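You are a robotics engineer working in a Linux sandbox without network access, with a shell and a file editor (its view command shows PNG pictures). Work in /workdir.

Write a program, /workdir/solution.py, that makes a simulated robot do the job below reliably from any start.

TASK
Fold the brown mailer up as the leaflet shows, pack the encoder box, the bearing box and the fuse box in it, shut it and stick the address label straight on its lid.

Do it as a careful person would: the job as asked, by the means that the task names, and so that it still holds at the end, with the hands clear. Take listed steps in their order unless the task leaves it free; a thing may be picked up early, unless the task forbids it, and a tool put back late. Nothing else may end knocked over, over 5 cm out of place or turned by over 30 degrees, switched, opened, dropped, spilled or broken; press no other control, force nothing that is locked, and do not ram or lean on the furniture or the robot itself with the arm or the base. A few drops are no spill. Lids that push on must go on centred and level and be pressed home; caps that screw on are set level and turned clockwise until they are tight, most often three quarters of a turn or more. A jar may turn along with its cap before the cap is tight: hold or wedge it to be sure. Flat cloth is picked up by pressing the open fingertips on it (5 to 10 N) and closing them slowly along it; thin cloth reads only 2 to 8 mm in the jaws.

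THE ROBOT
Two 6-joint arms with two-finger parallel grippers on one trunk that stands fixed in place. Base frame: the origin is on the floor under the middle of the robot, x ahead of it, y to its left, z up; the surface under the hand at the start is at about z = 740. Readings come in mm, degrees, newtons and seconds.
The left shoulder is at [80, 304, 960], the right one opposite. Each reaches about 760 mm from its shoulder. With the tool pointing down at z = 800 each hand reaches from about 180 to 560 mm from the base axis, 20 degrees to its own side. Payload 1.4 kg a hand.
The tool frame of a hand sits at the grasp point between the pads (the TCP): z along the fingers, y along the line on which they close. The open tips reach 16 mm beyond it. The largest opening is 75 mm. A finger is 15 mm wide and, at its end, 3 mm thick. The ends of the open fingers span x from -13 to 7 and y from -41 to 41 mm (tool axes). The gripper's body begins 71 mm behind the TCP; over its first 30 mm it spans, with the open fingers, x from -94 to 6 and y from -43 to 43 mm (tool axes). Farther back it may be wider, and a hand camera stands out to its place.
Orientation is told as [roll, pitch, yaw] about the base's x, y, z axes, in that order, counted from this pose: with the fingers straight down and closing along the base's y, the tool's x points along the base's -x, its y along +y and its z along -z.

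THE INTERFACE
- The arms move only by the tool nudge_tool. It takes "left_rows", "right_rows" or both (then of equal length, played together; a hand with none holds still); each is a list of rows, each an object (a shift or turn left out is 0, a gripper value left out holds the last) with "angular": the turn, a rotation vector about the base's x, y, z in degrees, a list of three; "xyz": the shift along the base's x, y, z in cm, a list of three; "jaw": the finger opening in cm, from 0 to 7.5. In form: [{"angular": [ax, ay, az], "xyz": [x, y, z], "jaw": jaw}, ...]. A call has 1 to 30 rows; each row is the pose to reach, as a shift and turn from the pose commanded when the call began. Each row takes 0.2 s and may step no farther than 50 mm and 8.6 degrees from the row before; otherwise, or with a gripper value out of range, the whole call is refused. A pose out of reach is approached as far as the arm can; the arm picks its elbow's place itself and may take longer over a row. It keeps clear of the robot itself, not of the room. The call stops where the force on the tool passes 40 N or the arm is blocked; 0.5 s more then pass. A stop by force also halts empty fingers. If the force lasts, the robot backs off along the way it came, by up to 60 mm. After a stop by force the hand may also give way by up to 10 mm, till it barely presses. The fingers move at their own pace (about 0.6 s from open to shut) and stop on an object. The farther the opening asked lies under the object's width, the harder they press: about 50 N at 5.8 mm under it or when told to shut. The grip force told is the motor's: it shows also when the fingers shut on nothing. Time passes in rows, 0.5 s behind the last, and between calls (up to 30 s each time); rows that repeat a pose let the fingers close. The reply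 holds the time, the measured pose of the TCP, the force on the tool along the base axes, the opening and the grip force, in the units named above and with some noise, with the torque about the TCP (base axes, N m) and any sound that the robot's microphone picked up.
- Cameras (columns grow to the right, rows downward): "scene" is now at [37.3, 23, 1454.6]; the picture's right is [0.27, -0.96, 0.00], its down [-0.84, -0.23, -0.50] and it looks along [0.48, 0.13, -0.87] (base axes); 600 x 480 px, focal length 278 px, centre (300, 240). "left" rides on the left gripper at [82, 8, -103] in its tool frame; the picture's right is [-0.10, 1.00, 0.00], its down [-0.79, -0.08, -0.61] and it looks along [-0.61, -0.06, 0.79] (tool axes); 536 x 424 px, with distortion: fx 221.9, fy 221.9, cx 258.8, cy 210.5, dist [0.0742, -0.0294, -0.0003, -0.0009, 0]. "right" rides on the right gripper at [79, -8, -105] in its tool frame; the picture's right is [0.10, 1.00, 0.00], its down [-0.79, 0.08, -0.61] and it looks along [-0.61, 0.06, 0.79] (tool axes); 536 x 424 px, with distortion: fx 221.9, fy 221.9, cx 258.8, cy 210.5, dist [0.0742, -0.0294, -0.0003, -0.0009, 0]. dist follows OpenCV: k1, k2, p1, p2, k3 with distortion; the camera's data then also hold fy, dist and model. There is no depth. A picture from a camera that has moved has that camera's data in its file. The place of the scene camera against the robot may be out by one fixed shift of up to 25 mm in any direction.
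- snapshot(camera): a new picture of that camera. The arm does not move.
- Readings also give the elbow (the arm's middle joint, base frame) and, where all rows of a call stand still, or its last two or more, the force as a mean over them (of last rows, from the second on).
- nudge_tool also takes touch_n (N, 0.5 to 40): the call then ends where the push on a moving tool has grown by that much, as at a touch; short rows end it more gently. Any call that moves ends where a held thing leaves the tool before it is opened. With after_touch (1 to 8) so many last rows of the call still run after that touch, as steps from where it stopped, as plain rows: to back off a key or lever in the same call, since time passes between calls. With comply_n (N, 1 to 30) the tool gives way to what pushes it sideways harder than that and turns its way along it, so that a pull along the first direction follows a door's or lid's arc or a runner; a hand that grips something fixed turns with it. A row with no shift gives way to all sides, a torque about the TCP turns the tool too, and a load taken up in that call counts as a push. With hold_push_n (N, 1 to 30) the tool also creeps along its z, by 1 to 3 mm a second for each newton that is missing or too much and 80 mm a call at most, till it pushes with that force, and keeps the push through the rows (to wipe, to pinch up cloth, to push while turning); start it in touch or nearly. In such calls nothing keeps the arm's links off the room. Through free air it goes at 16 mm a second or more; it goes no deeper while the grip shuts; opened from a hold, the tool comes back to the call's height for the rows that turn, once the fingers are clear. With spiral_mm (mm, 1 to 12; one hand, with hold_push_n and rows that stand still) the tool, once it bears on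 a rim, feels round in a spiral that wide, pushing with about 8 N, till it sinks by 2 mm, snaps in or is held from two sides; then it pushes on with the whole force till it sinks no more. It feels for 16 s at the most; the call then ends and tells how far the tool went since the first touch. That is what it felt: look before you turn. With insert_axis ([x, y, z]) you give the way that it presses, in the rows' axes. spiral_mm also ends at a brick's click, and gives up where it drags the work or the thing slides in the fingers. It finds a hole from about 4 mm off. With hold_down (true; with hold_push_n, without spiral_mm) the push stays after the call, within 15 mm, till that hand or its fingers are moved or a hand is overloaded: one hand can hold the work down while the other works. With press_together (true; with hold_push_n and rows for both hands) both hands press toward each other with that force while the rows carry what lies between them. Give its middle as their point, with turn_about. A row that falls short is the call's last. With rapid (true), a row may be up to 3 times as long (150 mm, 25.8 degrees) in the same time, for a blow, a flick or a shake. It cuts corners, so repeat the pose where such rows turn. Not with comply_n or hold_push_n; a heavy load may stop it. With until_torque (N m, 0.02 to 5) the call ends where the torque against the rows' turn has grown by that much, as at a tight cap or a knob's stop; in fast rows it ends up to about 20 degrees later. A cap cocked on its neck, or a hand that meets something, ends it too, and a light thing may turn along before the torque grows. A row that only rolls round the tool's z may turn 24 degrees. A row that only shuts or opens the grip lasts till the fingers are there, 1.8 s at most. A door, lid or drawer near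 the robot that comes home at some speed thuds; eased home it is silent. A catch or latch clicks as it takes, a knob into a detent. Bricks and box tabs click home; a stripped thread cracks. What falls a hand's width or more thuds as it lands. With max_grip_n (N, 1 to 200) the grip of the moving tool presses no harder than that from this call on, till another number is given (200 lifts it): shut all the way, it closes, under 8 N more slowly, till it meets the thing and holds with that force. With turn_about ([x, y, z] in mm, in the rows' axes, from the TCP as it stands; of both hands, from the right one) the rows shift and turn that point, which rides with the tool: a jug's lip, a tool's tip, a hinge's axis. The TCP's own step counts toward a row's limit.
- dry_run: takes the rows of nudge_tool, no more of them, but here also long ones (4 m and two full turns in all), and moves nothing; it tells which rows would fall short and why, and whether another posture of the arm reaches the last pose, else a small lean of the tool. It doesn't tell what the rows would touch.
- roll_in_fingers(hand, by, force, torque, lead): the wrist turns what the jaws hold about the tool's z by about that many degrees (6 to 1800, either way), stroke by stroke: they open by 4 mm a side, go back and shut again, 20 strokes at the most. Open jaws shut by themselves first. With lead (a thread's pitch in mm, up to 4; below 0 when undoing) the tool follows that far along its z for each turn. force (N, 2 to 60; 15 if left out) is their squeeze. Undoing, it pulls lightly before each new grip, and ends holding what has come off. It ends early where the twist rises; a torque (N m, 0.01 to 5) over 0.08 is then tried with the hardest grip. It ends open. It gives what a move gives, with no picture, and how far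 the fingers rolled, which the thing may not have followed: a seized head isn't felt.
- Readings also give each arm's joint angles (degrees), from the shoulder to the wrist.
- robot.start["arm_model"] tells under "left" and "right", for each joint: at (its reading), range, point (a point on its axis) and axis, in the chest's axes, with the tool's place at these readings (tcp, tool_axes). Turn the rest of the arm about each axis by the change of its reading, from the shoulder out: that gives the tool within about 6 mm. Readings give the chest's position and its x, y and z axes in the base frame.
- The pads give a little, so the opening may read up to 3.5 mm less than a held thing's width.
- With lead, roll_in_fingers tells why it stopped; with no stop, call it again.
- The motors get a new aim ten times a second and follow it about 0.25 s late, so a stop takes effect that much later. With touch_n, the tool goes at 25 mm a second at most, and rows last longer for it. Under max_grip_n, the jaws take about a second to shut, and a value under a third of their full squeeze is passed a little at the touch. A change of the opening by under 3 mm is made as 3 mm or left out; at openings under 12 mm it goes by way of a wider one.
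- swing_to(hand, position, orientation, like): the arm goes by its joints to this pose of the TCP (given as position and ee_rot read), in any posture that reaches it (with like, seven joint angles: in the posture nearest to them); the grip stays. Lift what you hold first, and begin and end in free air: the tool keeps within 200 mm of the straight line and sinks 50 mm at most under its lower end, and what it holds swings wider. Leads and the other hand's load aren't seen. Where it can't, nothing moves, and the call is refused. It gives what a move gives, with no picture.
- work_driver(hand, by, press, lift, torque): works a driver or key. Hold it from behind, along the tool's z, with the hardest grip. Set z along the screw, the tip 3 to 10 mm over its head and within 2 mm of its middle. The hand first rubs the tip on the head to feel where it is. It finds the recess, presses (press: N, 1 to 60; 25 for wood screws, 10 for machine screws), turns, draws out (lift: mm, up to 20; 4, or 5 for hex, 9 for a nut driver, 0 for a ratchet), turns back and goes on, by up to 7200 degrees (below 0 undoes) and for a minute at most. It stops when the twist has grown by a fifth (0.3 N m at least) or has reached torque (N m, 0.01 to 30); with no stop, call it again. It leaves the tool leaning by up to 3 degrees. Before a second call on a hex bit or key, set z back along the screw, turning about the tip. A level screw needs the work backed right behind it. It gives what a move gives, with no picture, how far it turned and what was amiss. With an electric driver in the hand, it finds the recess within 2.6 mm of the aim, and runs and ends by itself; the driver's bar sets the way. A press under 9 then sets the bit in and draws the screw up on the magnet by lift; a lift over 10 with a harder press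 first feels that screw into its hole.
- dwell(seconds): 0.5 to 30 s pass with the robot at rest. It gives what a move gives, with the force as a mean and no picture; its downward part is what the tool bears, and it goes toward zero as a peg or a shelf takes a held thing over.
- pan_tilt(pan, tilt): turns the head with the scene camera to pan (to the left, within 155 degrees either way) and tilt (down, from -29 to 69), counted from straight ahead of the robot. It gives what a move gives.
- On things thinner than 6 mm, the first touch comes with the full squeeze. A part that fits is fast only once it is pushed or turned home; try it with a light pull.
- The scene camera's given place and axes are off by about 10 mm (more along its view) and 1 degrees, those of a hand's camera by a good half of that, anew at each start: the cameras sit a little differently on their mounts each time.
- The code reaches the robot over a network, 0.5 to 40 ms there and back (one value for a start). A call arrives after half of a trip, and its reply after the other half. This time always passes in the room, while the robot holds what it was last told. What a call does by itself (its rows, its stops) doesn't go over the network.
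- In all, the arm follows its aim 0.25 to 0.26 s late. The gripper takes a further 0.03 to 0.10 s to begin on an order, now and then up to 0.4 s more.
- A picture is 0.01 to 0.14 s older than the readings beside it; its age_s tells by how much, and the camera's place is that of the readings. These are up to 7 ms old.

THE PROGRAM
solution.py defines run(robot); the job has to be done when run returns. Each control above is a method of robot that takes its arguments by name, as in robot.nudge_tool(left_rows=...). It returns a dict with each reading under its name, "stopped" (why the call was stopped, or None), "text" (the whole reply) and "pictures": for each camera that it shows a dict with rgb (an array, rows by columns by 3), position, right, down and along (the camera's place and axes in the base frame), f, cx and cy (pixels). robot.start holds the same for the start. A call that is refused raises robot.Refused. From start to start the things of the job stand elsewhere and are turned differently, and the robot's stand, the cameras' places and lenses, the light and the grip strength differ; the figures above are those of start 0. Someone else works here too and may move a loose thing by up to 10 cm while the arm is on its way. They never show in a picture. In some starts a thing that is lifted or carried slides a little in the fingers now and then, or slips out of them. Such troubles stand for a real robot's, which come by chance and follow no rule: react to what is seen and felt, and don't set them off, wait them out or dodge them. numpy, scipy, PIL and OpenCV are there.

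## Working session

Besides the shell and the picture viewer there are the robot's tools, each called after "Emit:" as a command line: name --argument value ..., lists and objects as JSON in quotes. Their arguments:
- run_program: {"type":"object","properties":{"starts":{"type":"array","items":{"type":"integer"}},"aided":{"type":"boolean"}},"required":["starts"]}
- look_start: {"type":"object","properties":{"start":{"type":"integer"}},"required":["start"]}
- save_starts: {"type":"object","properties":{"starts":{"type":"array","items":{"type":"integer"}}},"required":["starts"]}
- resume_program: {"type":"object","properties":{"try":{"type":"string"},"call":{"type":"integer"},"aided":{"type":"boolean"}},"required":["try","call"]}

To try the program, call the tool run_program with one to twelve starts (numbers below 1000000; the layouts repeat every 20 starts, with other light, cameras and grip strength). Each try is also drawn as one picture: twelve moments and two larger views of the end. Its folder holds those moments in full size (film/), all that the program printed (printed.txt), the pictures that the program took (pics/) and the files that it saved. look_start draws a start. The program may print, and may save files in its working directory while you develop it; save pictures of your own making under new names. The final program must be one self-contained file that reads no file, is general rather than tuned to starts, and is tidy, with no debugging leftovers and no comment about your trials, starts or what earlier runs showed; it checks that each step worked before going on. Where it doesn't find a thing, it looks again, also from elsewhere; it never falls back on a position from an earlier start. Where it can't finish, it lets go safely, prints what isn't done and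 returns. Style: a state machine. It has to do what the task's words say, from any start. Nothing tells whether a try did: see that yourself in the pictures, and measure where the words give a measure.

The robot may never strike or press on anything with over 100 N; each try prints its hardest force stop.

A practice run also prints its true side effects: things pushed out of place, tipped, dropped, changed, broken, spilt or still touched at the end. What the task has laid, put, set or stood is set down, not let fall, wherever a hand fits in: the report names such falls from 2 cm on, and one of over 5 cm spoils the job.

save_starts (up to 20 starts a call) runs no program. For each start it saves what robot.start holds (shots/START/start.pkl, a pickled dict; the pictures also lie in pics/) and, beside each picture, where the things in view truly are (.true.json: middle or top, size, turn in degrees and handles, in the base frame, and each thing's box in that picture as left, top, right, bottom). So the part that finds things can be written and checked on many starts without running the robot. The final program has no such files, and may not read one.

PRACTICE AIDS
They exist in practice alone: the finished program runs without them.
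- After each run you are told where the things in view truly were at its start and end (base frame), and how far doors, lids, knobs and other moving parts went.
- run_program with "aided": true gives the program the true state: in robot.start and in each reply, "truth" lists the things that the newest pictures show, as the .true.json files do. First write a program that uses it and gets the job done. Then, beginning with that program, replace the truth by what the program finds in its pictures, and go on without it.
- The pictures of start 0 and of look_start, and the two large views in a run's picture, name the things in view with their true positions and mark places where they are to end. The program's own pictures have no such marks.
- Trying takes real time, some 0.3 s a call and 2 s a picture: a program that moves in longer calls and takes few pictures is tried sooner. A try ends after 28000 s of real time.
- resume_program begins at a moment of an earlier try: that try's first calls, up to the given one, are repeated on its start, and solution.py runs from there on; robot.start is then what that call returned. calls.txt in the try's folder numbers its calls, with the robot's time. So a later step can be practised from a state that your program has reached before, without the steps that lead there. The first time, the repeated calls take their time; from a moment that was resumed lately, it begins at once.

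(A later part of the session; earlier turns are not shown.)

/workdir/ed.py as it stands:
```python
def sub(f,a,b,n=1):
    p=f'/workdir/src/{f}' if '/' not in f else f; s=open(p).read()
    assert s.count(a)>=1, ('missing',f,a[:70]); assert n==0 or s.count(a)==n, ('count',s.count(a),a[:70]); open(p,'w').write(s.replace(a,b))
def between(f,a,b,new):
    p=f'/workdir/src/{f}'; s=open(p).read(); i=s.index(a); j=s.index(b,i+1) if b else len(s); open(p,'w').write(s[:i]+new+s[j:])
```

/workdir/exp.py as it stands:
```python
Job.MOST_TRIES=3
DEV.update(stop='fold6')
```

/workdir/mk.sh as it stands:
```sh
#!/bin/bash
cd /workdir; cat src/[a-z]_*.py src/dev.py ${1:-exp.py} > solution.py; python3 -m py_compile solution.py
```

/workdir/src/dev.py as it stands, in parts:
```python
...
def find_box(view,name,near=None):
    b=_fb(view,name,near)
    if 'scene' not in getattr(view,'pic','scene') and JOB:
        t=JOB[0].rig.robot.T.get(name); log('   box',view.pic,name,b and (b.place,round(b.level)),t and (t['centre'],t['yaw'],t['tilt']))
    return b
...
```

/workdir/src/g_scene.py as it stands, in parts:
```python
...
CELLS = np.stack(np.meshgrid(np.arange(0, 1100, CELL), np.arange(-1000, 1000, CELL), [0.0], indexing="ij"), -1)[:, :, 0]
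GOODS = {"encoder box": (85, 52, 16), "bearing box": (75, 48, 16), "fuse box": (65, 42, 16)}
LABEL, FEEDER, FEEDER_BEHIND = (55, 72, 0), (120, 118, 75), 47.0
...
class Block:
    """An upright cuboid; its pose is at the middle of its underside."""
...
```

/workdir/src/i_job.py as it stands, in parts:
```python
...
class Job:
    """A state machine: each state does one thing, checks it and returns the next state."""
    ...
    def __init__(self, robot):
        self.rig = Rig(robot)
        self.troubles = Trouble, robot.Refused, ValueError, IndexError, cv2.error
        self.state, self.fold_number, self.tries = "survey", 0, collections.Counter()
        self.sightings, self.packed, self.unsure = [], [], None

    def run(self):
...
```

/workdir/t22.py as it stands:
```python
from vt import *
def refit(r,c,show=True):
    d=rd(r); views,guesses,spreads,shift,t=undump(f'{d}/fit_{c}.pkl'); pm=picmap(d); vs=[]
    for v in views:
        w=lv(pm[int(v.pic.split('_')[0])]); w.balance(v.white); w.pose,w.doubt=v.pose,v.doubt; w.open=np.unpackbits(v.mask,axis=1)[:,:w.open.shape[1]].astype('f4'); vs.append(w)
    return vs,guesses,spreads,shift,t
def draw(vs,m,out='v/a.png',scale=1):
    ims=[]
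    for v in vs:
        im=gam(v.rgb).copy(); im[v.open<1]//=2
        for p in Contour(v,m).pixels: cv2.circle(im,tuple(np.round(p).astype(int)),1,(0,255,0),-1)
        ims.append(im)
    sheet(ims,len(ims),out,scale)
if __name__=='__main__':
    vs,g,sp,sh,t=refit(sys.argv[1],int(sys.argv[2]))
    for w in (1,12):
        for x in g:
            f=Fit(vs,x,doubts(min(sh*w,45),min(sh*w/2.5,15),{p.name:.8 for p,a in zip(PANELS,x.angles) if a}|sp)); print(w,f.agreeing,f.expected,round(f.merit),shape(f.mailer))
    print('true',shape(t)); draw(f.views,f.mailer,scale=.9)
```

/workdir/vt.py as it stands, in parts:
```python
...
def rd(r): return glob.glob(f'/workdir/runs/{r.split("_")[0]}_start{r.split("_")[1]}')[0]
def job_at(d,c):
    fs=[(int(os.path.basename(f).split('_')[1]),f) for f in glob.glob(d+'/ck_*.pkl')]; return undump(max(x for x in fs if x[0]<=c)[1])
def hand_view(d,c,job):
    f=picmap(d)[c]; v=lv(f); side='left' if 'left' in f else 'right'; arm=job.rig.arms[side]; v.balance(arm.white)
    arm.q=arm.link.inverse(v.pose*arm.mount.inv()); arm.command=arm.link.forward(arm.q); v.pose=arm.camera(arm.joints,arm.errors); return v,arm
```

```bash
cd /workdir && cat > t24.py <<'E'
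from t22 import *
d=rd('155_15'); job=job_at(d,38)[0]
for c in (38,40,42,52,58):
    try:
        v,arm=hand_view(d,c,job); b=find_box(v,'bearing box'); b2=find_box(v,'bearing box',Block(GOODS['bearing box'],(234,296,138))); print(c,b and b.place,b2 and b2.place)
    except Exception as e: print(c,repr(e))
E
python3 t24.py; cat lg.sh; cat fake.py | head -120
```

```text
38 [230.2 297.9 141.2] [230.2 297.9 141.2]
40 [229.  299.4 140.5] [229.  299.4 140.5]
42 [231.2 299.9 140.8] [231.2 299.9 140.8]
52 [229.5 300.9 140.7] [229.5 300.9 140.7]
58 [229.2 299.6 140.4] [229.2 299.6 140.4]
#!/bin/bash
# lg.sh run_start from to [grep -v pattern]
r=${1%%_*}; s=${1##*_}; awk -v a=$2 -v b=$3 '{if (match($0,/^ \[[0-9]+\]/)) c=substr($0,3,RLENGTH-3)+0; else if (match($0,/call [0-9]+/)) c=substr($0,RSTART+5,RLENGTH-5)+0; if (c>=a && c<=b) print}' /workdir/runs/${r}_start$s/log.txt | grep -v "${4:-^$}" | sed -E 's/@\[[-0-9,]*\]//g; s/ w0\.0//g; s/ \|[lr] *$//; s/ \|[lr] +\|/ |/; s/\.( |\])/\1/g; s/  +/ /g; s/\[ /[/g' | cut -c1-${W:-170}
import solution as S, sys, pickle, io
from vt import *
class Fake:
    class Refused(Exception): pass
    def __init__(s,start):
        s.start=dict(pickle.load(open(f'shots/{start}/start.pkl','rb'))); s.o={k:v for k,v in s.start.items() if k not in('pictures','truth')}; s.o['text']=''; s.o['stopped']=None
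        s.P={a:Pose(s.o[a+'_position'],from_rpy(s.o[a+'_ee_rot'])) for a in SIDES}
    def nudge_tool(s,**k):
        for a in SIDES:
            if a+'_rows' in k:
                rows=k[a+'_rows']; r=rows[-1]; s.P[a]=s.P[a].nudged(np.r_[np.array(r['xyz'])*10,r['angular']]); n=len(rows)
                s.o[a+'_position']=s.P[a].p; s.o[a+'_ee_rot']=Rotation.from_matrix(s.P[a].R@FINGERS_DOWN.T).as_euler('xyz',degrees=True)
                for r in rows:
                    if 'jaw' in r: s.o[a+'_grip_width']=r['jaw']*10
        s.o['clock']+=.2*n+.5; return dict(s.o)
    def dwell(s,seconds): s.o['clock']+=seconds; return dict(s.o)
S.PLAY[:]=1e-3; S.BACKLASH[:]=0; S.PLAY_PER_LOAD[:]=0; S.DROOP[:]=0; S.STIFFNESS[:]*=1
S.Rig.expect=lambda *a:None
def obs(job,guesses,arms,spreads=(),shift=3): job.rig.mailer=guesses[0]
S.Job.still_there=lambda *a:True; S.Job.sight_label=lambda j,s:j.rig.table.label; S.Job.observe=obs; S.Job.sight_blank=lambda j:None; S.Job.lies_inside=lambda *a:True; S.Rig.look=lambda r,a:None
S.find_box=lambda v,n,level=0,near=None:S.JOB[0].rig.table.boxes[n]; S.Job.find_label=lambda j:j.rig.table.label; S.find_label=lambda v:S.JOB[0].rig.table.label
S.checkpoint=lambda *a:None; S.DEV.update(stop=None,abort=True)
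for s in map(int,sys.argv[1:]):
    p,t=undump(glob.glob(f'runs/*_start{s}/survey.pkl')[0]); v=View(p); t={**tru(s),**t}
    v.balance(v.table_colour([440,0,740],(130,450))); o=t['brown mailer']; TB=Mailer([*o['centre'][:2],o['yaw']])
    v.doubt=np.array([15.]*3+[1.]*3); v=Fit([v],TB,doubts()).views[0]
    S.LOG[0]=open(f'v/fake{s}.txt','w'); r=Counting(Fake(s)); r.T={}; job=Job(r); S.JOB[:]=[job]; rig=job.rig; t0=time.time(); S.T0[0]=t0
    rig.play({a:line(a.goal,parked(a),jaw=75) for a in rig.arms.values()})
    for solid in rig.left.solids()+rig.right.solids(): v.hide(solid,10)
    rig.mailer=TB; rig.head=v.pose; rig.table=Table(v,TB,find_label(v),{n:find_box(v,n) for n in GOODS}); job.state='clear'
    try: job.run()
    except SystemExit: pass
    L=open(f'v/fake{s}.txt').read()
    print(s,job.state,job.fold_number,f't={r.clock:.0f} cpu={time.time()-t0:.0f} calls={r.n}','ways',L.count('WAY'),'LOW',L.count('LOW'),'ROUTE',L.count('ROUTE'),flush=True)
```

```bash
cd /workdir && python3 - <<'E'
from ed import *
sub('fake.py',"S.checkpoint=lambda","S.find_label_near=lambda v,f:f; S.Job.views=[None]\nS.checkpoint=lambda")
sub('src/i_job.py',"        self.sightings, self.packed, self.unsure = [], [], None\n","        self.sightings, self.views, self.packed = [], [], []\n        self.unsure = self.taken_at = self.label_hand = None\n")
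sub('fake.py',"rig.mailer=TB; rig.head","job.views=[None]; rig.mailer=TB; rig.head")
E
echo 'Job.MOST_TRIES=3' > exp.py; ./mk.sh; cat fk.sh; timeout 500 ./fk.sh 3 5; tail -5 v/fake3.txt | cut -c1-200
```

```text
#!/bin/bash
cd /workdir; A=(); B=(); i=0; for s in "$@"; do if ((i++%2)); then B+=($s); else A+=($s); fi; done
(timeout 570 python3 fake.py ${A[@]} > v/f1.txt 2>&1 & timeout 570 python3 fake.py ${B[@]} > v/f2.txt 2>&1; wait); cat v/f1.txt v/f2.txt | grep -v '^The m'; for s in "$@"; do grep 'WAY\|LOW\|ROUTE\|TROUB' v/fake$s.txt | sed 's/array//; s/  */ /g' | awk -v s=$s '/WAY/{split($0,a," "); if (a[6]+0<400) next} {print s": "$0}' | cut -c1-150; done
Traceback (most recent call last):
  File "/workdir/fake.py", line 31, in <module>
    try: job.run()
         ~~~~~~~^^
  File "/workdir/solution.py", line 2089, in run
    self.state = getattr(self, self.state)()
                 ~~~~~~~~~~~~~~~~~~~~~~~~~^^
  File "/workdir/solution.py", line 2610, in <lambda>
    old=getattr(cls,name); setattr(cls,name,lambda self,*a,**k:f(old,self,*a,**k))
                                                               ~^^^^^^^^^^^^^^^^^
  File "/workdir/solution.py", line 2673, in _
    try: return old(job)
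                ~~~^^^^^
  File "/workdir/solution.py", line 2188, in stick
    seen = find_label_near(rig.look(rig.left), held)
  File "/workdir/solution.py", line 1633, in find_label_near
    view = view.at(frame.inv() * view.pose)
           ^^^^^^^
AttributeError: 'NoneType' object has no attribute 'at'
Traceback (most recent call last):
  File "/workdir/fake.py", line 31, in <module>
    try: job.run()
         ~~~~~~~^^
  File "/workdir/solution.py", line 2089, in run
    self.state = getattr(self, self.state)()
                 ~~~~~~~~~~~~~~~~~~~~~~~~~^^
  File "/workdir/solution.py", line 2610, in <lambda>
    old=getattr(cls,name); setattr(cls,name,lambda self,*a,**k:f(old,self,*a,**k))
                                                               ~^^^^^^^^^^^^^^^^^
  File "/workdir/solution.py", line 2673, in _
    try: return old(job)
                ~~~^^^^^
  File "/workdir/solution.py", line 2188, in stick
    seen = find_label_near(rig.look(rig.left), held)
  File "/workdir/solution.py", line 1633, in find_label_near
    view = view.at(frame.inv() * view.pose)
           ^^^^^^^
AttributeError: 'NoneType' object has no attribute 'at'
== peel  call 378 t=800 real=26 None
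 [380] take_label: r[355,-329,73] e[0,0,0] w44.0 
 [381] take_label: r[355,-329,73] e[0,0,0] w0.0 
 [382] take_label: r[337,-337,133] e[0,0,0] w0.0 
== stick  call 382 t=811 real=26 NoneTraceback (most recent call last):
  File "<stdin>", line 2, in <module>
  File "/workdir/ed.py", line 2, in sub
    p=f'/workdir/src/{f}' if '/' not in f else f; s=open(p).read()
                                                    ~~~~^^^
FileNotFoundError: [Errno 2] No such file or directory: '/workdir/src/fake.py'
```

```bash
cd /workdir && python3 - <<'E'
from ed import *
sub('./fake.py',"S.checkpoint=lambda","S.find_label_near=lambda v,f:f\nS.checkpoint=lambda")
sub('i_job.py',"        self.sightings, self.packed, self.unsure = [], [], None\n","        self.sightings, self.views, self.packed = [], [], []\n        self.unsure = self.taken_at = self.label_hand = None\n")
sub('./fake.py',"rig.mailer=TB; rig.head","job.views=[None]; rig.mailer=TB; rig.head")
E
./mk.sh; timeout 500 ./fk.sh 3 5; tail -5 v/fake3.txt | cut -c1-200
```

```text
3 done 13 t=871 cpu=27 calls=413 ways 8 LOW 0 ROUTE 0
5 done 13 t=855 cpu=27 calls=406 ways 7 LOW 0 ROUTE 0
 [408] smooth_label: l[3,-2,87] e[0,0,0] w0.0 
 [409] smooth_label: l[3,24,87] e[0,0,0] w0.0 
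 [410] smooth_label: l[20,24,87] e[0,0,0] w0.0 
 [411] smooth_label: l[37,24,87] e[0,0,0] w0.0 
 [412] smooth_label: l[37,24,115] e[0,0,0] w0.0 
```

Emit:
run_program --starts '[0,1,2,3,4,5,6,7]' --aided true

```text
start 0: the program ran to its end; ended at 1112 s after 639 calls; force stops 1, the hardest at 40 N; side effects: none; picture: runs/156_start0/film.png
truly, at the start (base frame, mm): brown mailer middle [333.0, 198.0, 741.0], turned -127.0 degrees; encoder box middle [566.0, 359.0, 748.0], turned -72.0 degrees; brown mailer inside top [337.0, 195.0, 743.0], turned -127.0 degrees; bearing box middle [263.0, 408.0, 748.0], turned 150.0 degrees; fuse box middle [409.0, 492.0, 748.0], turned -36.0 degrees; address label middle [480.0, -233.0, 815.0], turned -52.0 degrees; brown mailer left front ear middle [332.0, 331.0, 741.0], turned to -0.0 degrees (shut 90.0, open 0.0); brown mailer right inner wall middle [211.0, 35.0, 741.0], turned to -0.0 degrees (shut 90.0, open 0.0); brown mailer front wall middle [267.0, 247.0, 741.0], turned to -0.0 degrees (shut 90.0, open 0.0); brown mailer right wall top middle [234.0, 66.0, 741.0], turned to -0.0 degrees (shut 90.0, open 0.0); brown mailer left outer wall middle [409.0, 298.0, 741.0], turned to -0.0 degrees (shut 90.0, open 0.0); brown mailer right back ear middle [335.0, 65.0, 741.0], turned to 0.0 degrees (shut 90.0, open 0.0); brown mailer right outer wall middle [258.0, 98.0, 741.0], turned to -0.0 degrees (shut 90.0, open 0.0); brown mailer left wall top middle [432.0, 330.0, 741.0], turned to -0.0 degrees (shut 90.0, open 0.0); brown mailer left inner wall middle [456.0, 361.0, 741.0], turned to -0.0 degrees (shut 90.0, open 0.0); brown mailer right lid wing middle [402.0, 17.0, 741.0], turned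 to 0.0 degrees (shut 90.0, open 0.0)
truly, at the end (base frame, mm): address label middle [393.0, 36.0, 814.0], turned -48.0 degrees; brown mailer left wall top middle [329.0, 115.0, 815.0], turned to 88.1 degrees (shut 90.0, open 0.0); brown mailer left outer wall middle [326.0, 117.0, 778.0], turned to 89.6 degrees (shut 90.0, open 0.0)
truly, parts that move: brown mailer left front ear turns from 90 (shut) to 0 (open) degrees: -0 at the start, -0 to 111.1 on the way, 89.4 at the end; brown mailer right inner wall turns from 90 (shut) to 0 (open) degrees: -0 at the start, -0 to 106.5 on the way, 91.6 at the end; brown mailer front wall turns from 90 (shut) to 0 (open) degrees: -0 at the start, -0 to 110.7 on the way, 89.3 at the end; brown mailer right wall top turns from 90 (shut) to 0 (open) degrees: -0 at the start, -0.3 to 113.7 on the way, 87.8 at the end; brown mailer left outer wall turns from 90 (shut) to 0 (open) degrees: -0 at the start, -0.1 to 104.9 on the way, 89.6 at the end; brown mailer right back ear turns from 90 (shut) to 0 (open) degrees: 0 at the start, -0.1 to 112.2 on the way, 89.4 at the end; brown mailer right outer wall turns from 90 (shut) to 0 (open) degrees: -0 at the start, -0.1 to 102.3 on the way, 89.6 at the end; brown mailer left wall top turns from 90 (shut) to 0 (open) degrees: -0 at the start, -0.2 to 128.6 on the way, 88.1 at the end
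smooth: a move was cut short (stopped in row 6 (left hand): the force on the tool passed its limit at 40 N (the readings are from after the stop); the commanded pose is now the measured one)
The mailer is folded, packed, shut and labelled.
END done 13 3 t=1112 M[385.  51. -49.] F=89 B=91 Lid=92 T=88 Lo=90 Lt=88 Li=91 Lfe=89 Lbe=89 Lw=94 Ro=90 Rt=88 Ri=92 Rfe=89 Rbe=89 Rw=92

start 1: the program ran to its end; ended at 840 s after 475 calls; force stops 1, the hardest at 40 N; side effects: none; picture: runs/156_start1/film.png
truly, at the start (base frame, mm): brown mailer middle [427.0, -65.0, 741.0], turned 126.0 degrees; encoder box middle [253.0, 381.0, 748.0], turned 120.0 degrees; brown mailer inside top [423.0, -68.0, 743.0], turned 126.0 degrees; bearing box middle [396.0, 306.0, 748.0], turned 122.0 degrees; fuse box middle [193.0, 179.0, 748.0], turned 61.0 degrees; address label middle [410.0, -426.0, 815.0], turned -85.0 degrees; brown mailer right inner wall middle [307.0, 100.0, 741.0], turned to -0.0 degrees (shut 90.0, open 0.0); brown mailer right wall top middle [330.0, 68.0, 741.0], turned to -0.0 degrees (shut 90.0, open 0.0); brown mailer right outer wall middle [353.0, 36.0, 741.0], turned to -0.0 degrees (shut 90.0, open 0.0); brown mailer right front ear middle [431.0, 68.0, 741.0], turned to -0.0 degrees (shut 90.0, open 0.0); brown mailer right back ear middle [299.0, -28.0, 741.0], turned to 0.0 degrees (shut 90.0, open 0.0); label feeder middle [456.0, -422.0, 777.0], turned -85.0 degrees; brown mailer right lid wing middle [234.0, -77.0, 741.0], turned to 0.0 degrees (shut 90.0, open 0.0); brown mailer front wall middle [494.0, -17.0, 741.0], turned to -0.0 degrees (shut 90.0, open 0.0); brown mailer back wall middle [359.0, -114.0, 741.0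], turned to -0.0 degrees (shut 90.0, open 0.0); brown mailer left lid wing middle [355.0, -245.0, 741.0], turned to 0.0 degrees (shut 90.0, open 0.0)
truly, at the end (base frame, mm): brown mailer middle [417.0, 80.0, 741.0], turned 91.0 degrees; encoder box middle [252.0, 546.0, 748.0], turned -143.0 degrees; brown mailer inside top [413.0, 80.0, 743.0], turned 91.0 degrees; bearing box middle [453.0, 500.0, 748.0], turned -153.0 degrees; fuse box middle [552.0, 458.0, 748.0], turned 17.0 degrees; address label middle [410.0, -426.0, 815.0], turned -85.0 degrees; brown mailer tuck flap middle [246.0, 78.0, 891.0], turned to 14.8 degrees (shut 90.0, open 0.0); brown mailer left lid wing middle [294.0, -25.0, 827.0], turned to -0.3 degrees (shut 90.0, open 0.0); brown mailer right lid wing middle [291.0, 182.0, 828.0], turned to 0.2 degrees (shut 90.0, open 0.0); brown mailer lid middle [291.0, 78.0, 829.0], turned to -0.9 degrees (shut 90.0, open 0.0); brown mailer left wall top middle [419.0, -8.0, 815.0], turned to 89.0 degrees (shut 90.0, open 0.0); brown mailer left back ear middle [364.0, -6.0, 781.0], turned to 87.6 degrees (shut 90.0, open 0.0); brown mailer right back ear middle [351.0, 183.0, 772.0], turned to 19.1 degrees (shut 90.0, open 0.0); brown mailer left inner wall middle [419.0, -3.0, 779.0], turned to 90.5 degrees (shut 90.0, open 0.0); brown mailer left outer wall middle [419.0, -10.0, 778.0], turned to 87.7 degrees (shut 90.0, open 0.0); brown mailer back wall middle [346.0, 79.0, 769.0], turned to 48.0 degrees (shut 90.0, open 0.0)
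truly, parts that move: brown mailer right inner wall turns from 90 (shut) to 0 (open) degrees: -0 at the start, -0 to 34.5 on the way, 11.6 at the end; brown mailer right wall top turns from 90 (shut) to 0 (open) degrees: -0 at the start, -0.7 to 4 on the way, -0.7 at the end; brown mailer right outer wall turns from 90 (shut) to 0 (open) degrees: -0 at the start, -0.2 to 0.9 on the way, 0.1 at the end; brown mailer right front ear turns from 90 (shut) to 0 (open) degrees: -0 at the start, -0 to 96.4 on the way, 44.8 at the end; brown mailer right back ear turns from 90 (shut) to 0 (open) degrees: 0 at the start, -0.1 to 19.3 on the way, 19.1 at the end; brown mailer right lid wing turns from 90 (shut) to 0 (open) degrees: 0 at the start, 0 to 0.3 on the way, 0.2 at the end; brown mailer front wall turns from 90 (shut) to 0 (open) degrees: -0 at the start, -0 to 110 on the way, 42.1 at the end; brown mailer back wall turns from 90 (shut) to 0 (open) degrees: -0 at the start, -0 to 129.2 on the way, 48 at the end
clear: the left hand holds 0 mm instead of 36 to 45
clear: a move was cut short (stopped in row 2 (left hand): the force on the tool passed its limit at 40 N (the readings are from after the stop); the commanded pose is now the measured one)
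fold: failed to turn the left ears in
fold: failed to turn the right ears in
fold: failed to turn the right ears in
fold: failed to turn the right ears in
Not done: fold
END fold 6 0 t=840 M[417.  80.  91.] F=42 B=48 T=15 Lo=88 Lt=89 Li=90 Lfe=88 Lbe=88 Ri=12 Rfe=45 Rbe=19

start 2: the program ran to its end; ended at 723 s after 413 calls; force stops 3, the hardest at 40 N; side effects: none; picture: runs/156_start2/film.png
truly, at the start (base frame, mm): brown mailer middle [479.0, -148.0, 741.0], turned -97.0 degrees; encoder box middle [666.0, 289.0, 748.0], turned -157.0 degrees; brown mailer inside top [483.0, -149.0, 743.0], turned -97.0 degrees; bearing box middle [454.0, 398.0, 748.0], turned 180.0 degrees; fuse box middle [482.0, 261.0, 748.0], turned -129.0 degrees; address label middle [633.0, -437.0, 815.0], turned -56.0 degrees; brown mailer front wall middle [397.0, -138.0, 741.0], turned to -0.0 degrees (shut 90.0, open 0.0); brown mailer right front ear middle [386.0, -243.0, 741.0], turned to -0.0 degrees (shut 90.0, open 0.0); brown mailer right outer wall middle [464.0, -272.0, 741.0], turned to -0.0 degrees (shut 90.0, open 0.0); brown mailer left front ear middle [411.0, -34.0, 741.0], turned to -0.0 degrees (shut 90.0, open 0.0); brown mailer right wall top middle [459.0, -312.0, 741.0], turned to -0.0 degrees (shut 90.0, open 0.0); brown mailer left inner wall middle [504.0, 54.0, 741.0], turned to -0.0 degrees (shut 90.0, open 0.0); brown mailer left outer wall middle [494.0, -24.0, 741.0], turned to -0.0 degrees (shut 90.0, open 0.0); brown mailer right inner wall middle [455.0, -351.0, 741.0], turned to -0.0 degrees (shut 90.0, open 0.0); brown mailer back wall middle [562.0, -158.0, 741.0], turned to -0.0 degrees (shut 90.0, open 0.0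); brown mailer right back ear middle [547.0, -263.0, 741.0], turned to 0.0 degrees (shut 90.0, open 0.0)
truly, at the end (base frame, mm): brown mailer middle [442.0, 23.0, 741.0], turned 93.0 degrees; encoder box middle [398.0, 497.0, 748.0], turned -150.0 degrees; brown mailer inside top [438.0, 23.0, 743.0], turned 93.0 degrees; bearing box middle [501.0, 510.0, 748.0], turned -154.0 degrees; fuse box middle [549.0, 438.0, 748.0], turned -164.0 degrees; brown mailer tuck flap middle [269.0, 14.0, 889.0], turned to 17.4 degrees (shut 90.0, open 0.0); brown mailer left lid wing middle [320.0, -87.0, 826.0], turned to -1.2 degrees (shut 90.0, open 0.0); brown mailer right lid wing middle [310.0, 120.0, 826.0], turned to 0.2 degrees (shut 90.0, open 0.0); brown mailer lid middle [314.0, 16.0, 827.0], turned to -1.0 degrees (shut 90.0, open 0.0); brown mailer left back ear middle [391.0, -66.0, 781.0], turned to 87.8 degrees (shut 90.0, open 0.0); brown mailer left wall top middle [446.0, -65.0, 815.0], turned to 87.2 degrees (shut 90.0, open 0.0); brown mailer right back ear middle [366.0, 124.0, 767.0], turned to 0.2 degrees (shut 90.0, open 0.0); brown mailer back wall middle [370.0, 19.0, 768.0], turned to 47.1 degrees (shut 90.0, open 0.0); brown mailer left inner wall middle [446.0, -60.0, 779.0], turned to 92.3 degrees (shut 90.0, open 0.0); brown mailer left outer wall middle [446.0, -67.0, 778.0], turned to 87.8 degrees (shut 90.0, open 0.0); brown mailer right wall top middle [433.0, 187.0, 742.0], turned to -0.1 degrees (shut 90.0, open 0.0)
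truly, parts that move: brown mailer front wall turns from 90 (shut) to 0 (open) degrees: -0 at the start, -0 to 111 on the way, 48.7 at the end; brown mailer right front ear turns from 90 (shut) to 0 (open) degrees: -0 at the start, -0 to 106.8 on the way, 52.9 at the end; brown mailer right outer wall turns from 90 (shut) to 0 (open) degrees: -0 at the start, -0.2 to 1.4 on the way, 0 at the end; brown mailer left front ear turns from 90 (shut) to 0 (open) degrees: -0 at the start, -0 to 112.4 on the way, 87.7 at the end; brown mailer right wall top turns from 90 (shut) to 0 (open) degrees: -0 at the start, -0.1 to 4 on the way, -0.1 at the end; brown mailer left inner wall turns from 90 (shut) to 0 (open) degrees: -0 at the start, -0 to 95.4 on the way, 92.3 at the end; brown mailer left outer wall turns from 90 (shut) to 0 (open) degrees: -0 at the start, -0.6 to 105.9 on the way, 87.8 at the end; brown mailer right inner wall turns from 90 (shut) to 0 (open) degrees: -0 at the start, -0 to 27.4 on the way, 8.2 at the end
centre: a move was cut short (stopped in row 2 (left hand): the force on the tool passed its limit at 40 N (the readings are from after the stop); the commanded pose is now the measured one)
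fold: failed to turn the left ears in
fold: a move was cut short (stopped in row 5 (left hand): the force on the tool passed its limit at 40 N (the readings are from after the stop); the commanded pose is now the measured one)
fold: failed to turn the right ears in
fold: a move was cut short (stopped in row 5 (left hand): the force on the tool passed its limit at 40 N (the readings are from after the stop); the commanded pose is now the measured one)
Not done: fold
END fold 6 0 t=723 M[442.  23.  93.] F=49 B=47 Lid=-1 T=17 Lo=88 Lt=87 Li=92 Lfe=88 Lbe=88 Lw=-1 Ri=8 Rfe=53

start 3: the program ran to its end; ended at 1233 s after 716 calls; force stops 2, the hardest at 40 N; side effects: none; picture: runs/156_start3/film.png
truly, at the start (base frame, mm): brown mailer middle [342.0, -99.0, 741.0], turned -97.0 degrees; encoder box middle [274.0, 132.0, 748.0], turned -60.0 degrees; brown mailer inside top [346.0, -99.0, 743.0], turned -97.0 degrees; bearing box middle [374.0, 250.0, 748.0], turned -123.0 degrees; fuse box middle [269.0, 295.0, 748.0], turned -156.0 degrees; address label middle [376.0, -446.0, 815.0], turned -115.0 degrees; brown mailer left inner wall middle [367.0, 104.0, 741.0], turned to -0.0 degrees (shut 90.0, open 0.0); brown mailer left wall top middle [362.0, 65.0, 741.0], turned to -0.0 degrees (shut 90.0, open 0.0); brown mailer left outer wall middle [358.0, 26.0, 741.0], turned to -0.0 degrees (shut 90.0, open 0.0); brown mailer left front ear middle [274.0, 16.0, 741.0], turned to -0.0 degrees (shut 90.0, open 0.0); brown mailer front wall middle [260.0, -88.0, 741.0], turned to -0.0 degrees (shut 90.0, open 0.0); brown mailer left back ear middle [436.0, -4.0, 741.0], turned to 0.0 degrees (shut 90.0, open 0.0); brown mailer right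 front ear middle [249.0, -193.0, 741.0], turned to -0.0 degrees (shut 90.0, open 0.0); brown mailer right outer wall middle [327.0, -223.0, 741.0], turned to -0.0 degrees (shut 90.0, open 0.0); brown mailer right wall top middle [322.0, -262.0, 741.0], turned to -0.0 degrees (shut 90.0, open 0.0); brown mailer back wall middle [425.0, -109.0, 741.0], turned to -0.0 degrees (shut 90.0, open 0.0)
truly, at the end (base frame, mm): address label middle [397.0, 34.0, 814.0], turned -49.0 degrees; label feeder middle [419.0, -466.0, 777.0], turned -115.0 degrees; brown mailer left wall top middle [334.0, 112.0, 814.0], turned to 90.8 degrees (shut 90.0, open 0.0); brown mailer left outer wall middle [332.0, 114.0, 778.0], turned to 89.6 degrees (shut 90.0, open 0.0)
truly, parts that move: brown mailer left inner wall turns from 90 (shut) to 0 (open) degrees: -0 at the start, -0 to 99.5 on the way, 88.6 at the end; brown mailer left wall top turns from 90 (shut) to 0 (open) degrees: -0 at the start, -1.5 to 124.7 on the way, 90.8 at the end; brown mailer left outer wall turns from 90 (shut) to 0 (open) degrees: -0 at the start, -0.1 to 104.8 on the way, 89.6 at the end; brown mailer left front ear turns from 90 (shut) to 0 (open) degrees: -0 at the start, -0 to 110.9 on the way, 89.4 at the end; brown mailer front wall turns from 90 (shut) to 0 (open) degrees: -0 at the start, -0 to 109.4 on the way, 89.3 at the end; brown mailer left back ear turns from 90 (shut) to 0 (open) degrees: 0 at the start, 0 to 109.9 on the way, 89.4 at the end; brown mailer right front ear turns from 90 (shut) to 0 (open) degrees: -0 at the start, -0 to 107.3 on the way, 89.4 at the end; brown mailer right outer wall turns from 90 (shut) to 0 (open) degrees: -0 at the start, -0.2 to 102.9 on the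 way, 89.6 at the end
fold: failed to turn the left ears in
fold: failed to turn the right ears in
smooth: a move was cut short (stopped in row 6 (left hand): the force on the tool passed its limit at 40 N (the readings are from after the stop); the commanded pose is now the measured one)
smooth: a move was cut short (stopped in row 6 (left hand): the force on the tool passed its limit at 40 N (the readings are from after the stop); the commanded pose is now the measured one)
The mailer is folded, packed, shut and labelled.
END done 13 3 t=1233 M[387.  47. -50.] F=89 B=91 Lid=92 T=88 Lo=90 Lt=91 Li=89 Lfe=89 Lbe=89 Lw=93 Ro=90 Rt=91 Ri=89 Rfe=89 Rbe=89 Rw=93

start 4: the program ran to its end; ended at 1261 s after 719 calls; force stops 0; side effects: none; picture: runs/156_start4/film.png
truly, at the start (base frame, mm): brown mailer middle [381.0, 39.0, 741.0], turned -94.0 degrees; encoder box middle [578.0, 373.0, 748.0], turned 28.0 degrees; brown mailer inside top [385.0, 39.0, 743.0], turned -94.0 degrees; bearing box middle [576.0, 457.0, 748.0], turned 180.0 degrees; fuse box middle [517.0, 258.0, 748.0], turned -120.0 degrees; address label middle [377.0, -287.0, 815.0], turned -67.0 degrees; label feeder middle [420.0, -268.0, 777.0], turned -67.0 degrees; brown mailer right inner wall middle [368.0, -165.0, 741.0], turned to -0.0 degrees (shut 90.0, open 0.0); brown mailer right wall top middle [371.0, -126.0, 741.0], turned to -0.0 degrees (shut 90.0, open 0.0); brown mailer right outer wall middle [373.0, -86.0, 741.0], turned to -0.0 degrees (shut 90.0, open 0.0); brown mailer right front ear middle [293.0, -61.0, 741.0], turned to -0.0 degrees (shut 90.0, open 0.0); brown mailer right back ear middle [456.0, -71.0, 741.0], turned to 0.0 degrees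 (shut 90.0, open 0.0); brown mailer left inner wall middle [394.0, 242.0, 741.0], turned to -0.0 degrees (shut 90.0, open 0.0); brown mailer right lid wing middle [537.0, -74.0, 741.0], turned to 0.0 degrees (shut 90.0, open 0.0)
truly, at the end (base frame, mm): address label middle [394.0, 47.0, 814.0], turned -50.0 degrees; label feeder middle [420.0, -268.0, 777.0], turned -67.0 degrees; brown mailer left wall top middle [332.0, 128.0, 814.0], turned to 91.6 degrees (shut 90.0, open 0.0); brown mailer left outer wall middle [330.0, 131.0, 778.0], turned to 89.6 degrees (shut 90.0, open 0.0); brown mailer left inner wall middle [334.0, 125.0, 779.0], turned to 87.8 degrees (shut 90.0, open 0.0); brown mailer left lid wing middle [341.0, 123.0, 786.0], turned to 93.5 degrees (shut 90.0, open 0.0)
truly, parts that move: brown mailer right inner wall turns from 90 (shut) to 0 (open) degrees: -0 at the start, -0.1 to 104.1 on the way, 88.7 at the end; brown mailer right wall top turns from 90 (shut) to 0 (open) degrees: -0 at the start, -0.6 to 122 on the way, 90.7 at the end; brown mailer right outer wall turns from 90 (shut) to 0 (open) degrees: -0 at the start, -0.2 to 103.4 on the way, 89.6 at the end; brown mailer right front ear turns from 90 (shut) to 0 (open) degrees: -0 at the start, -0 to 110 on the way, 89.4 at the end; brown mailer right back ear turns from 90 (shut) to 0 (open) degrees: 0 at the start, 0 to 111.9 on the way, 89.4 at the end; brown mailer left inner wall turns from 90 (shut) to 0 (open) degrees: -0 at the start, -0 to 96.7 on the way, 87.8 at the end; brown mailer right lid wing turns from 90 (shut) to 0 (open) degrees: 0 at the start, 0 to 172 on the way, 92 at the end; brown mailer left wall top turns from 90 (shut) to 0 (open) degrees: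 -0 at the start, -0.1 to 130.4 on the way, 91.6 at the end
fold: failed to turn the left ears in
fold: failed to turn the left ears in
fold: a move was cut short (out of reach)
pack: the bearing box cannot be taken
pack: the bearing box cannot be taken
The mailer is folded, packed, shut and labelled.
END done 13 3 t=1261 M[387.  63. -49.] F=89 B=91 Lid=92 T=88 Lo=90 Lt=92 Li=88 Lfe=89 Lbe=89 Lw=94 Ro=90 Rt=91 Ri=89 Rfe=89 Rbe=89 Rw=92

start 5: the program ran to its end; ended at 1133 s after 648 calls; force stops 1, the hardest at 40 N; side effects: none; picture: runs/156_start5/film.png
truly, at the start (base frame, mm): brown mailer middle [372.0, -97.0, 741.0], turned -54.0 degrees; encoder box middle [285.0, 295.0, 748.0], turned -30.0 degrees; brown mailer inside top [375.0, -94.0, 743.0], turned -54.0 degrees; bearing box middle [401.0, 200.0, 748.0], turned -115.0 degrees; fuse box middle [505.0, 299.0, 748.0], turned 177.0 degrees; address label middle [378.0, -456.0, 815.0], turned -86.0 degrees; brown mailer right front ear middle [367.0, -230.0, 741.0], turned to -0.0 degrees (shut 90.0, open 0.0); brown mailer front wall middle [305.0, -145.0, 741.0], turned to -0.0 degrees (shut 90.0, open 0.0); brown mailer right outer wall middle [445.0, -198.0, 741.0], turned to -0.0 degrees (shut 90.0, open 0.0); brown mailer right wall top middle [468.0, -231.0, 741.0], turned to -0.0 degrees (shut 90.0, open 0.0); brown mailer left lid wing middle [444.0, 82.0, 741.0], turned to 0.0 degrees (shut 90.0, open 0.0); brown mailer right back ear middle [499.0, -135.0, 741.0], turned to 0.0 degrees (shut 90.0, open 0.0); brown mailer left back ear middle [377.0, 36.0, 741.0], turned to 0.0 degrees (shut 90.0, open 0.0); brown mailer left inner wall middle [254.0, 69.0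, 741.0], turned to -0.0 degrees (shut 90.0, open 0.0); brown mailer back wall middle [440.0, -48.0, 741.0], turned to -0.0 degrees (shut 90.0, open 0.0); brown mailer right inner wall middle [490.0, -262.0, 741.0], turned to -0.0 degrees (shut 90.0, open 0.0)
truly, at the end (base frame, mm): address label middle [399.0, 32.0, 814.0], turned -50.0 degrees; label feeder middle [425.0, -453.0, 777.0], turned -86.0 degrees; brown mailer left wall top middle [337.0, 114.0, 814.0], turned to 91.0 degrees (shut 90.0, open 0.0); brown mailer left outer wall middle [335.0, 117.0, 778.0], turned to 89.6 degrees (shut 90.0, open 0.0)
truly, parts that move: brown mailer right front ear turns from 90 (shut) to 0 (open) degrees: -0 at the start, -0.1 to 111.7 on the way, 89.4 at the end; brown mailer front wall turns from 90 (shut) to 0 (open) degrees: -0 at the start, -0 to 110 on the way, 89.3 at the end; brown mailer right outer wall turns from 90 (shut) to 0 (open) degrees: -0 at the start, -0.3 to 105 on the way, 89.6 at the end; brown mailer right wall top turns from 90 (shut) to 0 (open) degrees: -0 at the start, -0.5 to 127.1 on the way, 91.2 at the end; brown mailer left lid wing turns from 90 (shut) to 0 (open) degrees: 0 at the start, 0 to 172 on the way, 93.4 at the end; brown mailer right back ear turns from 90 (shut) to 0 (open) degrees: 0 at the start, 0 to 112.4 on the way, 89.4 at the end; brown mailer left back ear turns from 90 (shut) to 0 (open) degrees: 0 at the start, 0 to 111.2 on the way, 89.4 at the end; brown mailer left inner wall turns from 90 (shut) to 0 (open) degrees: -0 at the start, -0 to 96.2 on the way, 88.4 at the end
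smooth: a move was cut short (stopped in row 6 (left hand): the force on the tool passed its limit at 40 N (the readings are from after the stop); the commanded pose is now the measured one)
The mailer is folded, packed, shut and labelled.
END done 13 3 t=1133 M[390.  47. -51.] F=89 B=91 Lid=92 T=88 Lo=90 Lt=91 Li=88 Lfe=89 Lbe=89 Lw=93 Ro=90 Rt=91 Ri=88 Rfe=89 Rbe=89 Rw=93

start 6: the program did not end by itself; ended at 551 s after 308 calls; force stops 1, the hardest at 40 N; side effects: none; picture: runs/156_start6/film.png
truly, at the start (base frame, mm): brown mailer middle [438.0, -82.0, 741.0], turned 167.0 degrees; encoder box middle [616.0, 113.0, 748.0], turned -177.0 degrees; brown mailer inside top [437.0, -86.0, 743.0], turned 167.0 degrees; bearing box middle [374.0, 143.0, 748.0], turned -168.0 degrees; fuse box middle [271.0, 299.0, 748.0], turned 92.0 degrees; address label middle [411.0, -498.0, 815.0], turned -108.0 degrees; brown mailer right front ear middle [354.0, 21.0, 741.0], turned to -0.0 degrees (shut 90.0, open 0.0); brown mailer right back ear middle [317.0, -138.0, 741.0], turned to 0.0 degrees (shut 90.0, open 0.0); brown mailer right lid wing middle [301.0, -218.0, 741.0], turned to 0.0 degrees (shut 90.0, open 0.0); brown mailer right outer wall middle [316.0, -54.0, 741.0], turned to -0.0 degrees (shut 90.0, open 0.0); brown mailer right wall top middle [278.0, -45.0, 741.0], turned to -0.0 degrees (shut 90.0, open 0.0); brown mailer right inner wall middle [240.0, -36.0, 741.0], turned to -0.0 degrees (shut 90.0, open 0.0); brown mailer front wall middle [457.0, -2.0, 741.0], turned to -0.0 degrees (shut 90.0, open 0.0); brown mailer back wall middle [419.0, -163.0, 741.0], turned to -0.0 degrees (shut 90.0, open 0.0);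 brown mailer lid middle [401.0, -243.0, 741.0], turned to -0.0 degrees (shut 90.0, open 0.0); brown mailer tuck flap middle [384.0, -318.0, 741.0], turned to -0.0 degrees (shut 90.0, open 0.0)
truly, at the end (base frame, mm): brown mailer middle [407.0, 45.0, 741.0], turned -94.0 degrees; encoder box middle [524.0, 474.0, 748.0], turned -158.0 degrees; brown mailer inside top [411.0, 45.0, 743.0], turned -94.0 degrees; bearing box middle [298.0, 472.0, 748.0], turned -142.0 degrees; fuse box middle [406.0, 488.0, 748.0], turned 30.0 degrees; address label middle [411.0, -498.0, 815.0], turned -108.0 degrees; brown mailer left wall top middle [413.0, 133.0, 815.0], turned to 88.7 degrees (shut 90.0, open 0.0); brown mailer left front ear middle [357.0, 135.0, 781.0], turned to 87.2 degrees (shut 90.0, open 0.0); brown mailer left inner wall middle [413.0, 128.0, 779.0], turned to 90.8 degrees (shut 90.0, open 0.0); brown mailer left outer wall middle [413.0, 135.0, 778.0], turned to 87.3 degrees (shut 90.0, open 0.0); brown mailer right front ear middle [329.0, -55.0, 766.0], turned to 0.2 degrees (shut 90.0, open 0.0); brown mailer right lid wing middle [531.0, -67.0, 822.0], turned to 0.2 degrees (shut 90.0, open 0.0); brown mailer left back ear middle [471.0, 127.0, 780.0], turned to 87.2 degrees (shut 90.0, open 0.0); brown mailer left lid wing middle [545.0, 139.0, 822.0], turned to 0.5 degrees (shut 90.0, open 0.0); brown mailer right back ear middle [472.0, -65.0, 766.0], turned to 0.1 degrees (shut 90.0, open 0.0); brown mailer right wall top middle [396.0, -119.0, 742.0], turned to -0.1 degrees (shut 90.0, open 0.0)
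truly, parts that move: brown mailer right front ear turns from 90 (shut) to 0 (open) degrees: -0 at the start, -0.1 to 0.3 on the way, 0.2 at the end; brown mailer right back ear turns from 90 (shut) to 0 (open) degrees: 0 at the start, 0 to 0.2 on the way, 0.1 at the end; brown mailer right lid wing turns from 90 (shut) to 0 (open) degrees: 0 at the start, 0 to 0.2 on the way, 0.2 at the end; brown mailer right outer wall turns from 90 (shut) to 0 (open) degrees: -0 at the start, -0 to 2.8 on the way, 0.4 at the end; brown mailer right wall top turns from 90 (shut) to 0 (open) degrees: -0 at the start, -0.2 to 0.3 on the way, -0.1 at the end; brown mailer right inner wall turns from 90 (shut) to 0 (open) degrees: -0 at the start, -0 to 0.2 on the way, 0.1 at the end; brown mailer front wall turns from 90 (shut) to 0 (open) degrees: -0 at the start, -0 to 110.1 on the way, 45.2 at the end; brown mailer back wall turns from 90 (shut) to 0 (open) degrees: -0 at the start, -0.1 to 127.3 on the way, 43.8 at the end
centre: a move was cut short (stopped in row 6 (right hand): the force on the tool passed its limit at 40 N (the readings are from after the stop); the commanded pose is now the measured one)

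start 7: the program ran to its end; ended at 1091 s after 615 calls; force stops 0; side effects: none; picture: runs/156_start7/film.png
truly, at the start (base frame, mm): brown mailer middle [384.0, -92.0, 741.0], turned -105.0 degrees; encoder box middle [537.0, 432.0, 748.0], turned 60.0 degrees; brown mailer inside top [388.0, -93.0, 743.0], turned -105.0 degrees; bearing box middle [373.0, 190.0, 748.0], turned -135.0 degrees; fuse box middle [573.0, 194.0, 748.0], turned -161.0 degrees; address label middle [585.0, -320.0, 815.0], turned -125.0 degrees; brown mailer right front ear middle [278.0, -173.0, 741.0], turned to -0.0 degrees (shut 90.0, open 0.0); brown mailer front wall middle [304.0, -71.0, 741.0], turned to -0.0 degrees (shut 90.0, open 0.0); brown mailer right outer wall middle [352.0, -213.0, 741.0], turned to -0.0 degrees (shut 90.0, open 0.0); brown mailer right wall top middle [341.0, -252.0, 741.0], turned to -0.0 degrees (shut 90.0, open 0.0); brown mailer right back ear middle [435.0, -215.0, 741.0], turned to 0.0 degrees (shut 90.0, open 0.0); brown mailer back wall middle [464.0, -114.0, 741.0], turned to -0.0 degrees (shut 90.0, open 0.0); brown mailer left front ear middle [333.0, 30.0, 741.0], turned to -0.0 degrees (shut 90.0, open 0.0); brown mailer right inner wall middle [331.0, -289.0, 741.0], turned to -0.0 degrees (shut 90.0, open 0.0); brown mailer left outer wall middle [416.0, 28.0, 741.0], turned to -0.0 degrees (shut 90.0, open 0.0); brown mailer left back ear middle [490.0, -12.0, 741.0], turned to 0.0 degrees (shut 90.0, open 0.0)
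truly, at the end (base frame, mm): brown mailer middle [381.0, 65.0, 741.0], turned -51.0 degrees; encoder box middle [381.0, 66.0, 751.0], turned -51.0 degrees; brown mailer inside top [384.0, 67.0, 743.0], turned -51.0 degrees; bearing box middle [378.0, 458.0, 764.0], turned -145.0 degrees; fuse box middle [344.0, 493.0, 748.0], turned -146.0 degrees; address label middle [585.0, -320.0, 815.0], turned -125.0 degrees; brown mailer left lid wing middle [387.0, 167.0, 861.0], turned to 93.6 degrees (shut 90.0, open 0.0); brown mailer tuck flap middle [472.0, 139.0, 898.0], turned to 64.3 degrees (shut 90.0, open 0.0); brown mailer left wall top middle [327.0, 130.0, 815.0], turned to 88.7 degrees (shut 90.0, open 0.0); brown mailer lid middle [447.0, 119.0, 840.0], turned to -54.3 degrees (shut 90.0, open 0.0); brown mailer right wall top middle [435.0, -1.0, 815.0], turned to 89.3 degrees (shut 90.0, open 0.0); brown mailer right lid wing middle [483.0, 49.0, 861.0], turned to 89.7 degrees (shut 90.0, open 0.0); brown mailer left outer wall middle [325.0, 133.0, 778.0], turned to 89.6 degrees (shut 90.0, open 0.0); brown mailer left inner wall middle [329.0, 128.0, 779.0], turned to 90.7 degrees (shut 90.0, open 0.0); brown mailer front wall middle [344.0, 35.0, 778.0], turned to 88.8 degrees (shut 90.0, open 0.0); brown mailer right front ear middle [414.0, -18.0, 777.0], turned to 89.4 degrees (shut 90.0, open 0.0)
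truly, parts that move: brown mailer right front ear turns from 90 (shut) to 0 (open) degrees: -0 at the start, -0.1 to 111.3 on the way, 89.4 at the end; brown mailer front wall turns from 90 (shut) to 0 (open) degrees: -0 at the start, -0 to 112.6 on the way, 88.8 at the end; brown mailer right outer wall turns from 90 (shut) to 0 (open) degrees: -0 at the start, -0.2 to 104.1 on the way, 89.6 at the end; brown mailer right wall top turns from 90 (shut) to 0 (open) degrees: -0 at the start, -0.6 to 124.5 on the way, 89.3 at the end; brown mailer right back ear turns from 90 (shut) to 0 (open) degrees: 0 at the start, 0 to 111.9 on the way, 89.4 at the end; brown mailer back wall turns from 90 (shut) to 0 (open) degrees: -0 at the start, -0 to 128.6 on the way, 88.6 at the end; brown mailer left front ear turns from 90 (shut) to 0 (open) degrees: -0 at the start, -0 to 110.8 on the way, 89.4 at the end; brown mailer right inner wall turns from 90 (shut) to 0 (open) degrees: -0 at the start, -0.1 to 99.2 on the way, 90.1 at the end
fold: failed to turn the left ears in
pack: the left hand holds 1 mm instead of 42 to 51
pack: the left hand holds 37 mm instead of 42 to 51
pack: the left hand holds 36 mm instead of 42 to 51
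Not done: pack
END pack 13 1 t=1091 M[381.  65. -51.] F=89 B=89 Lid=-54 T=64 Lo=90 Lt=89 Li=91 Lfe=89 Lbe=89 Lw=94 Ro=90 Rt=89 Ri=90 Rfe=89 Rbe=89 Rw=90
```

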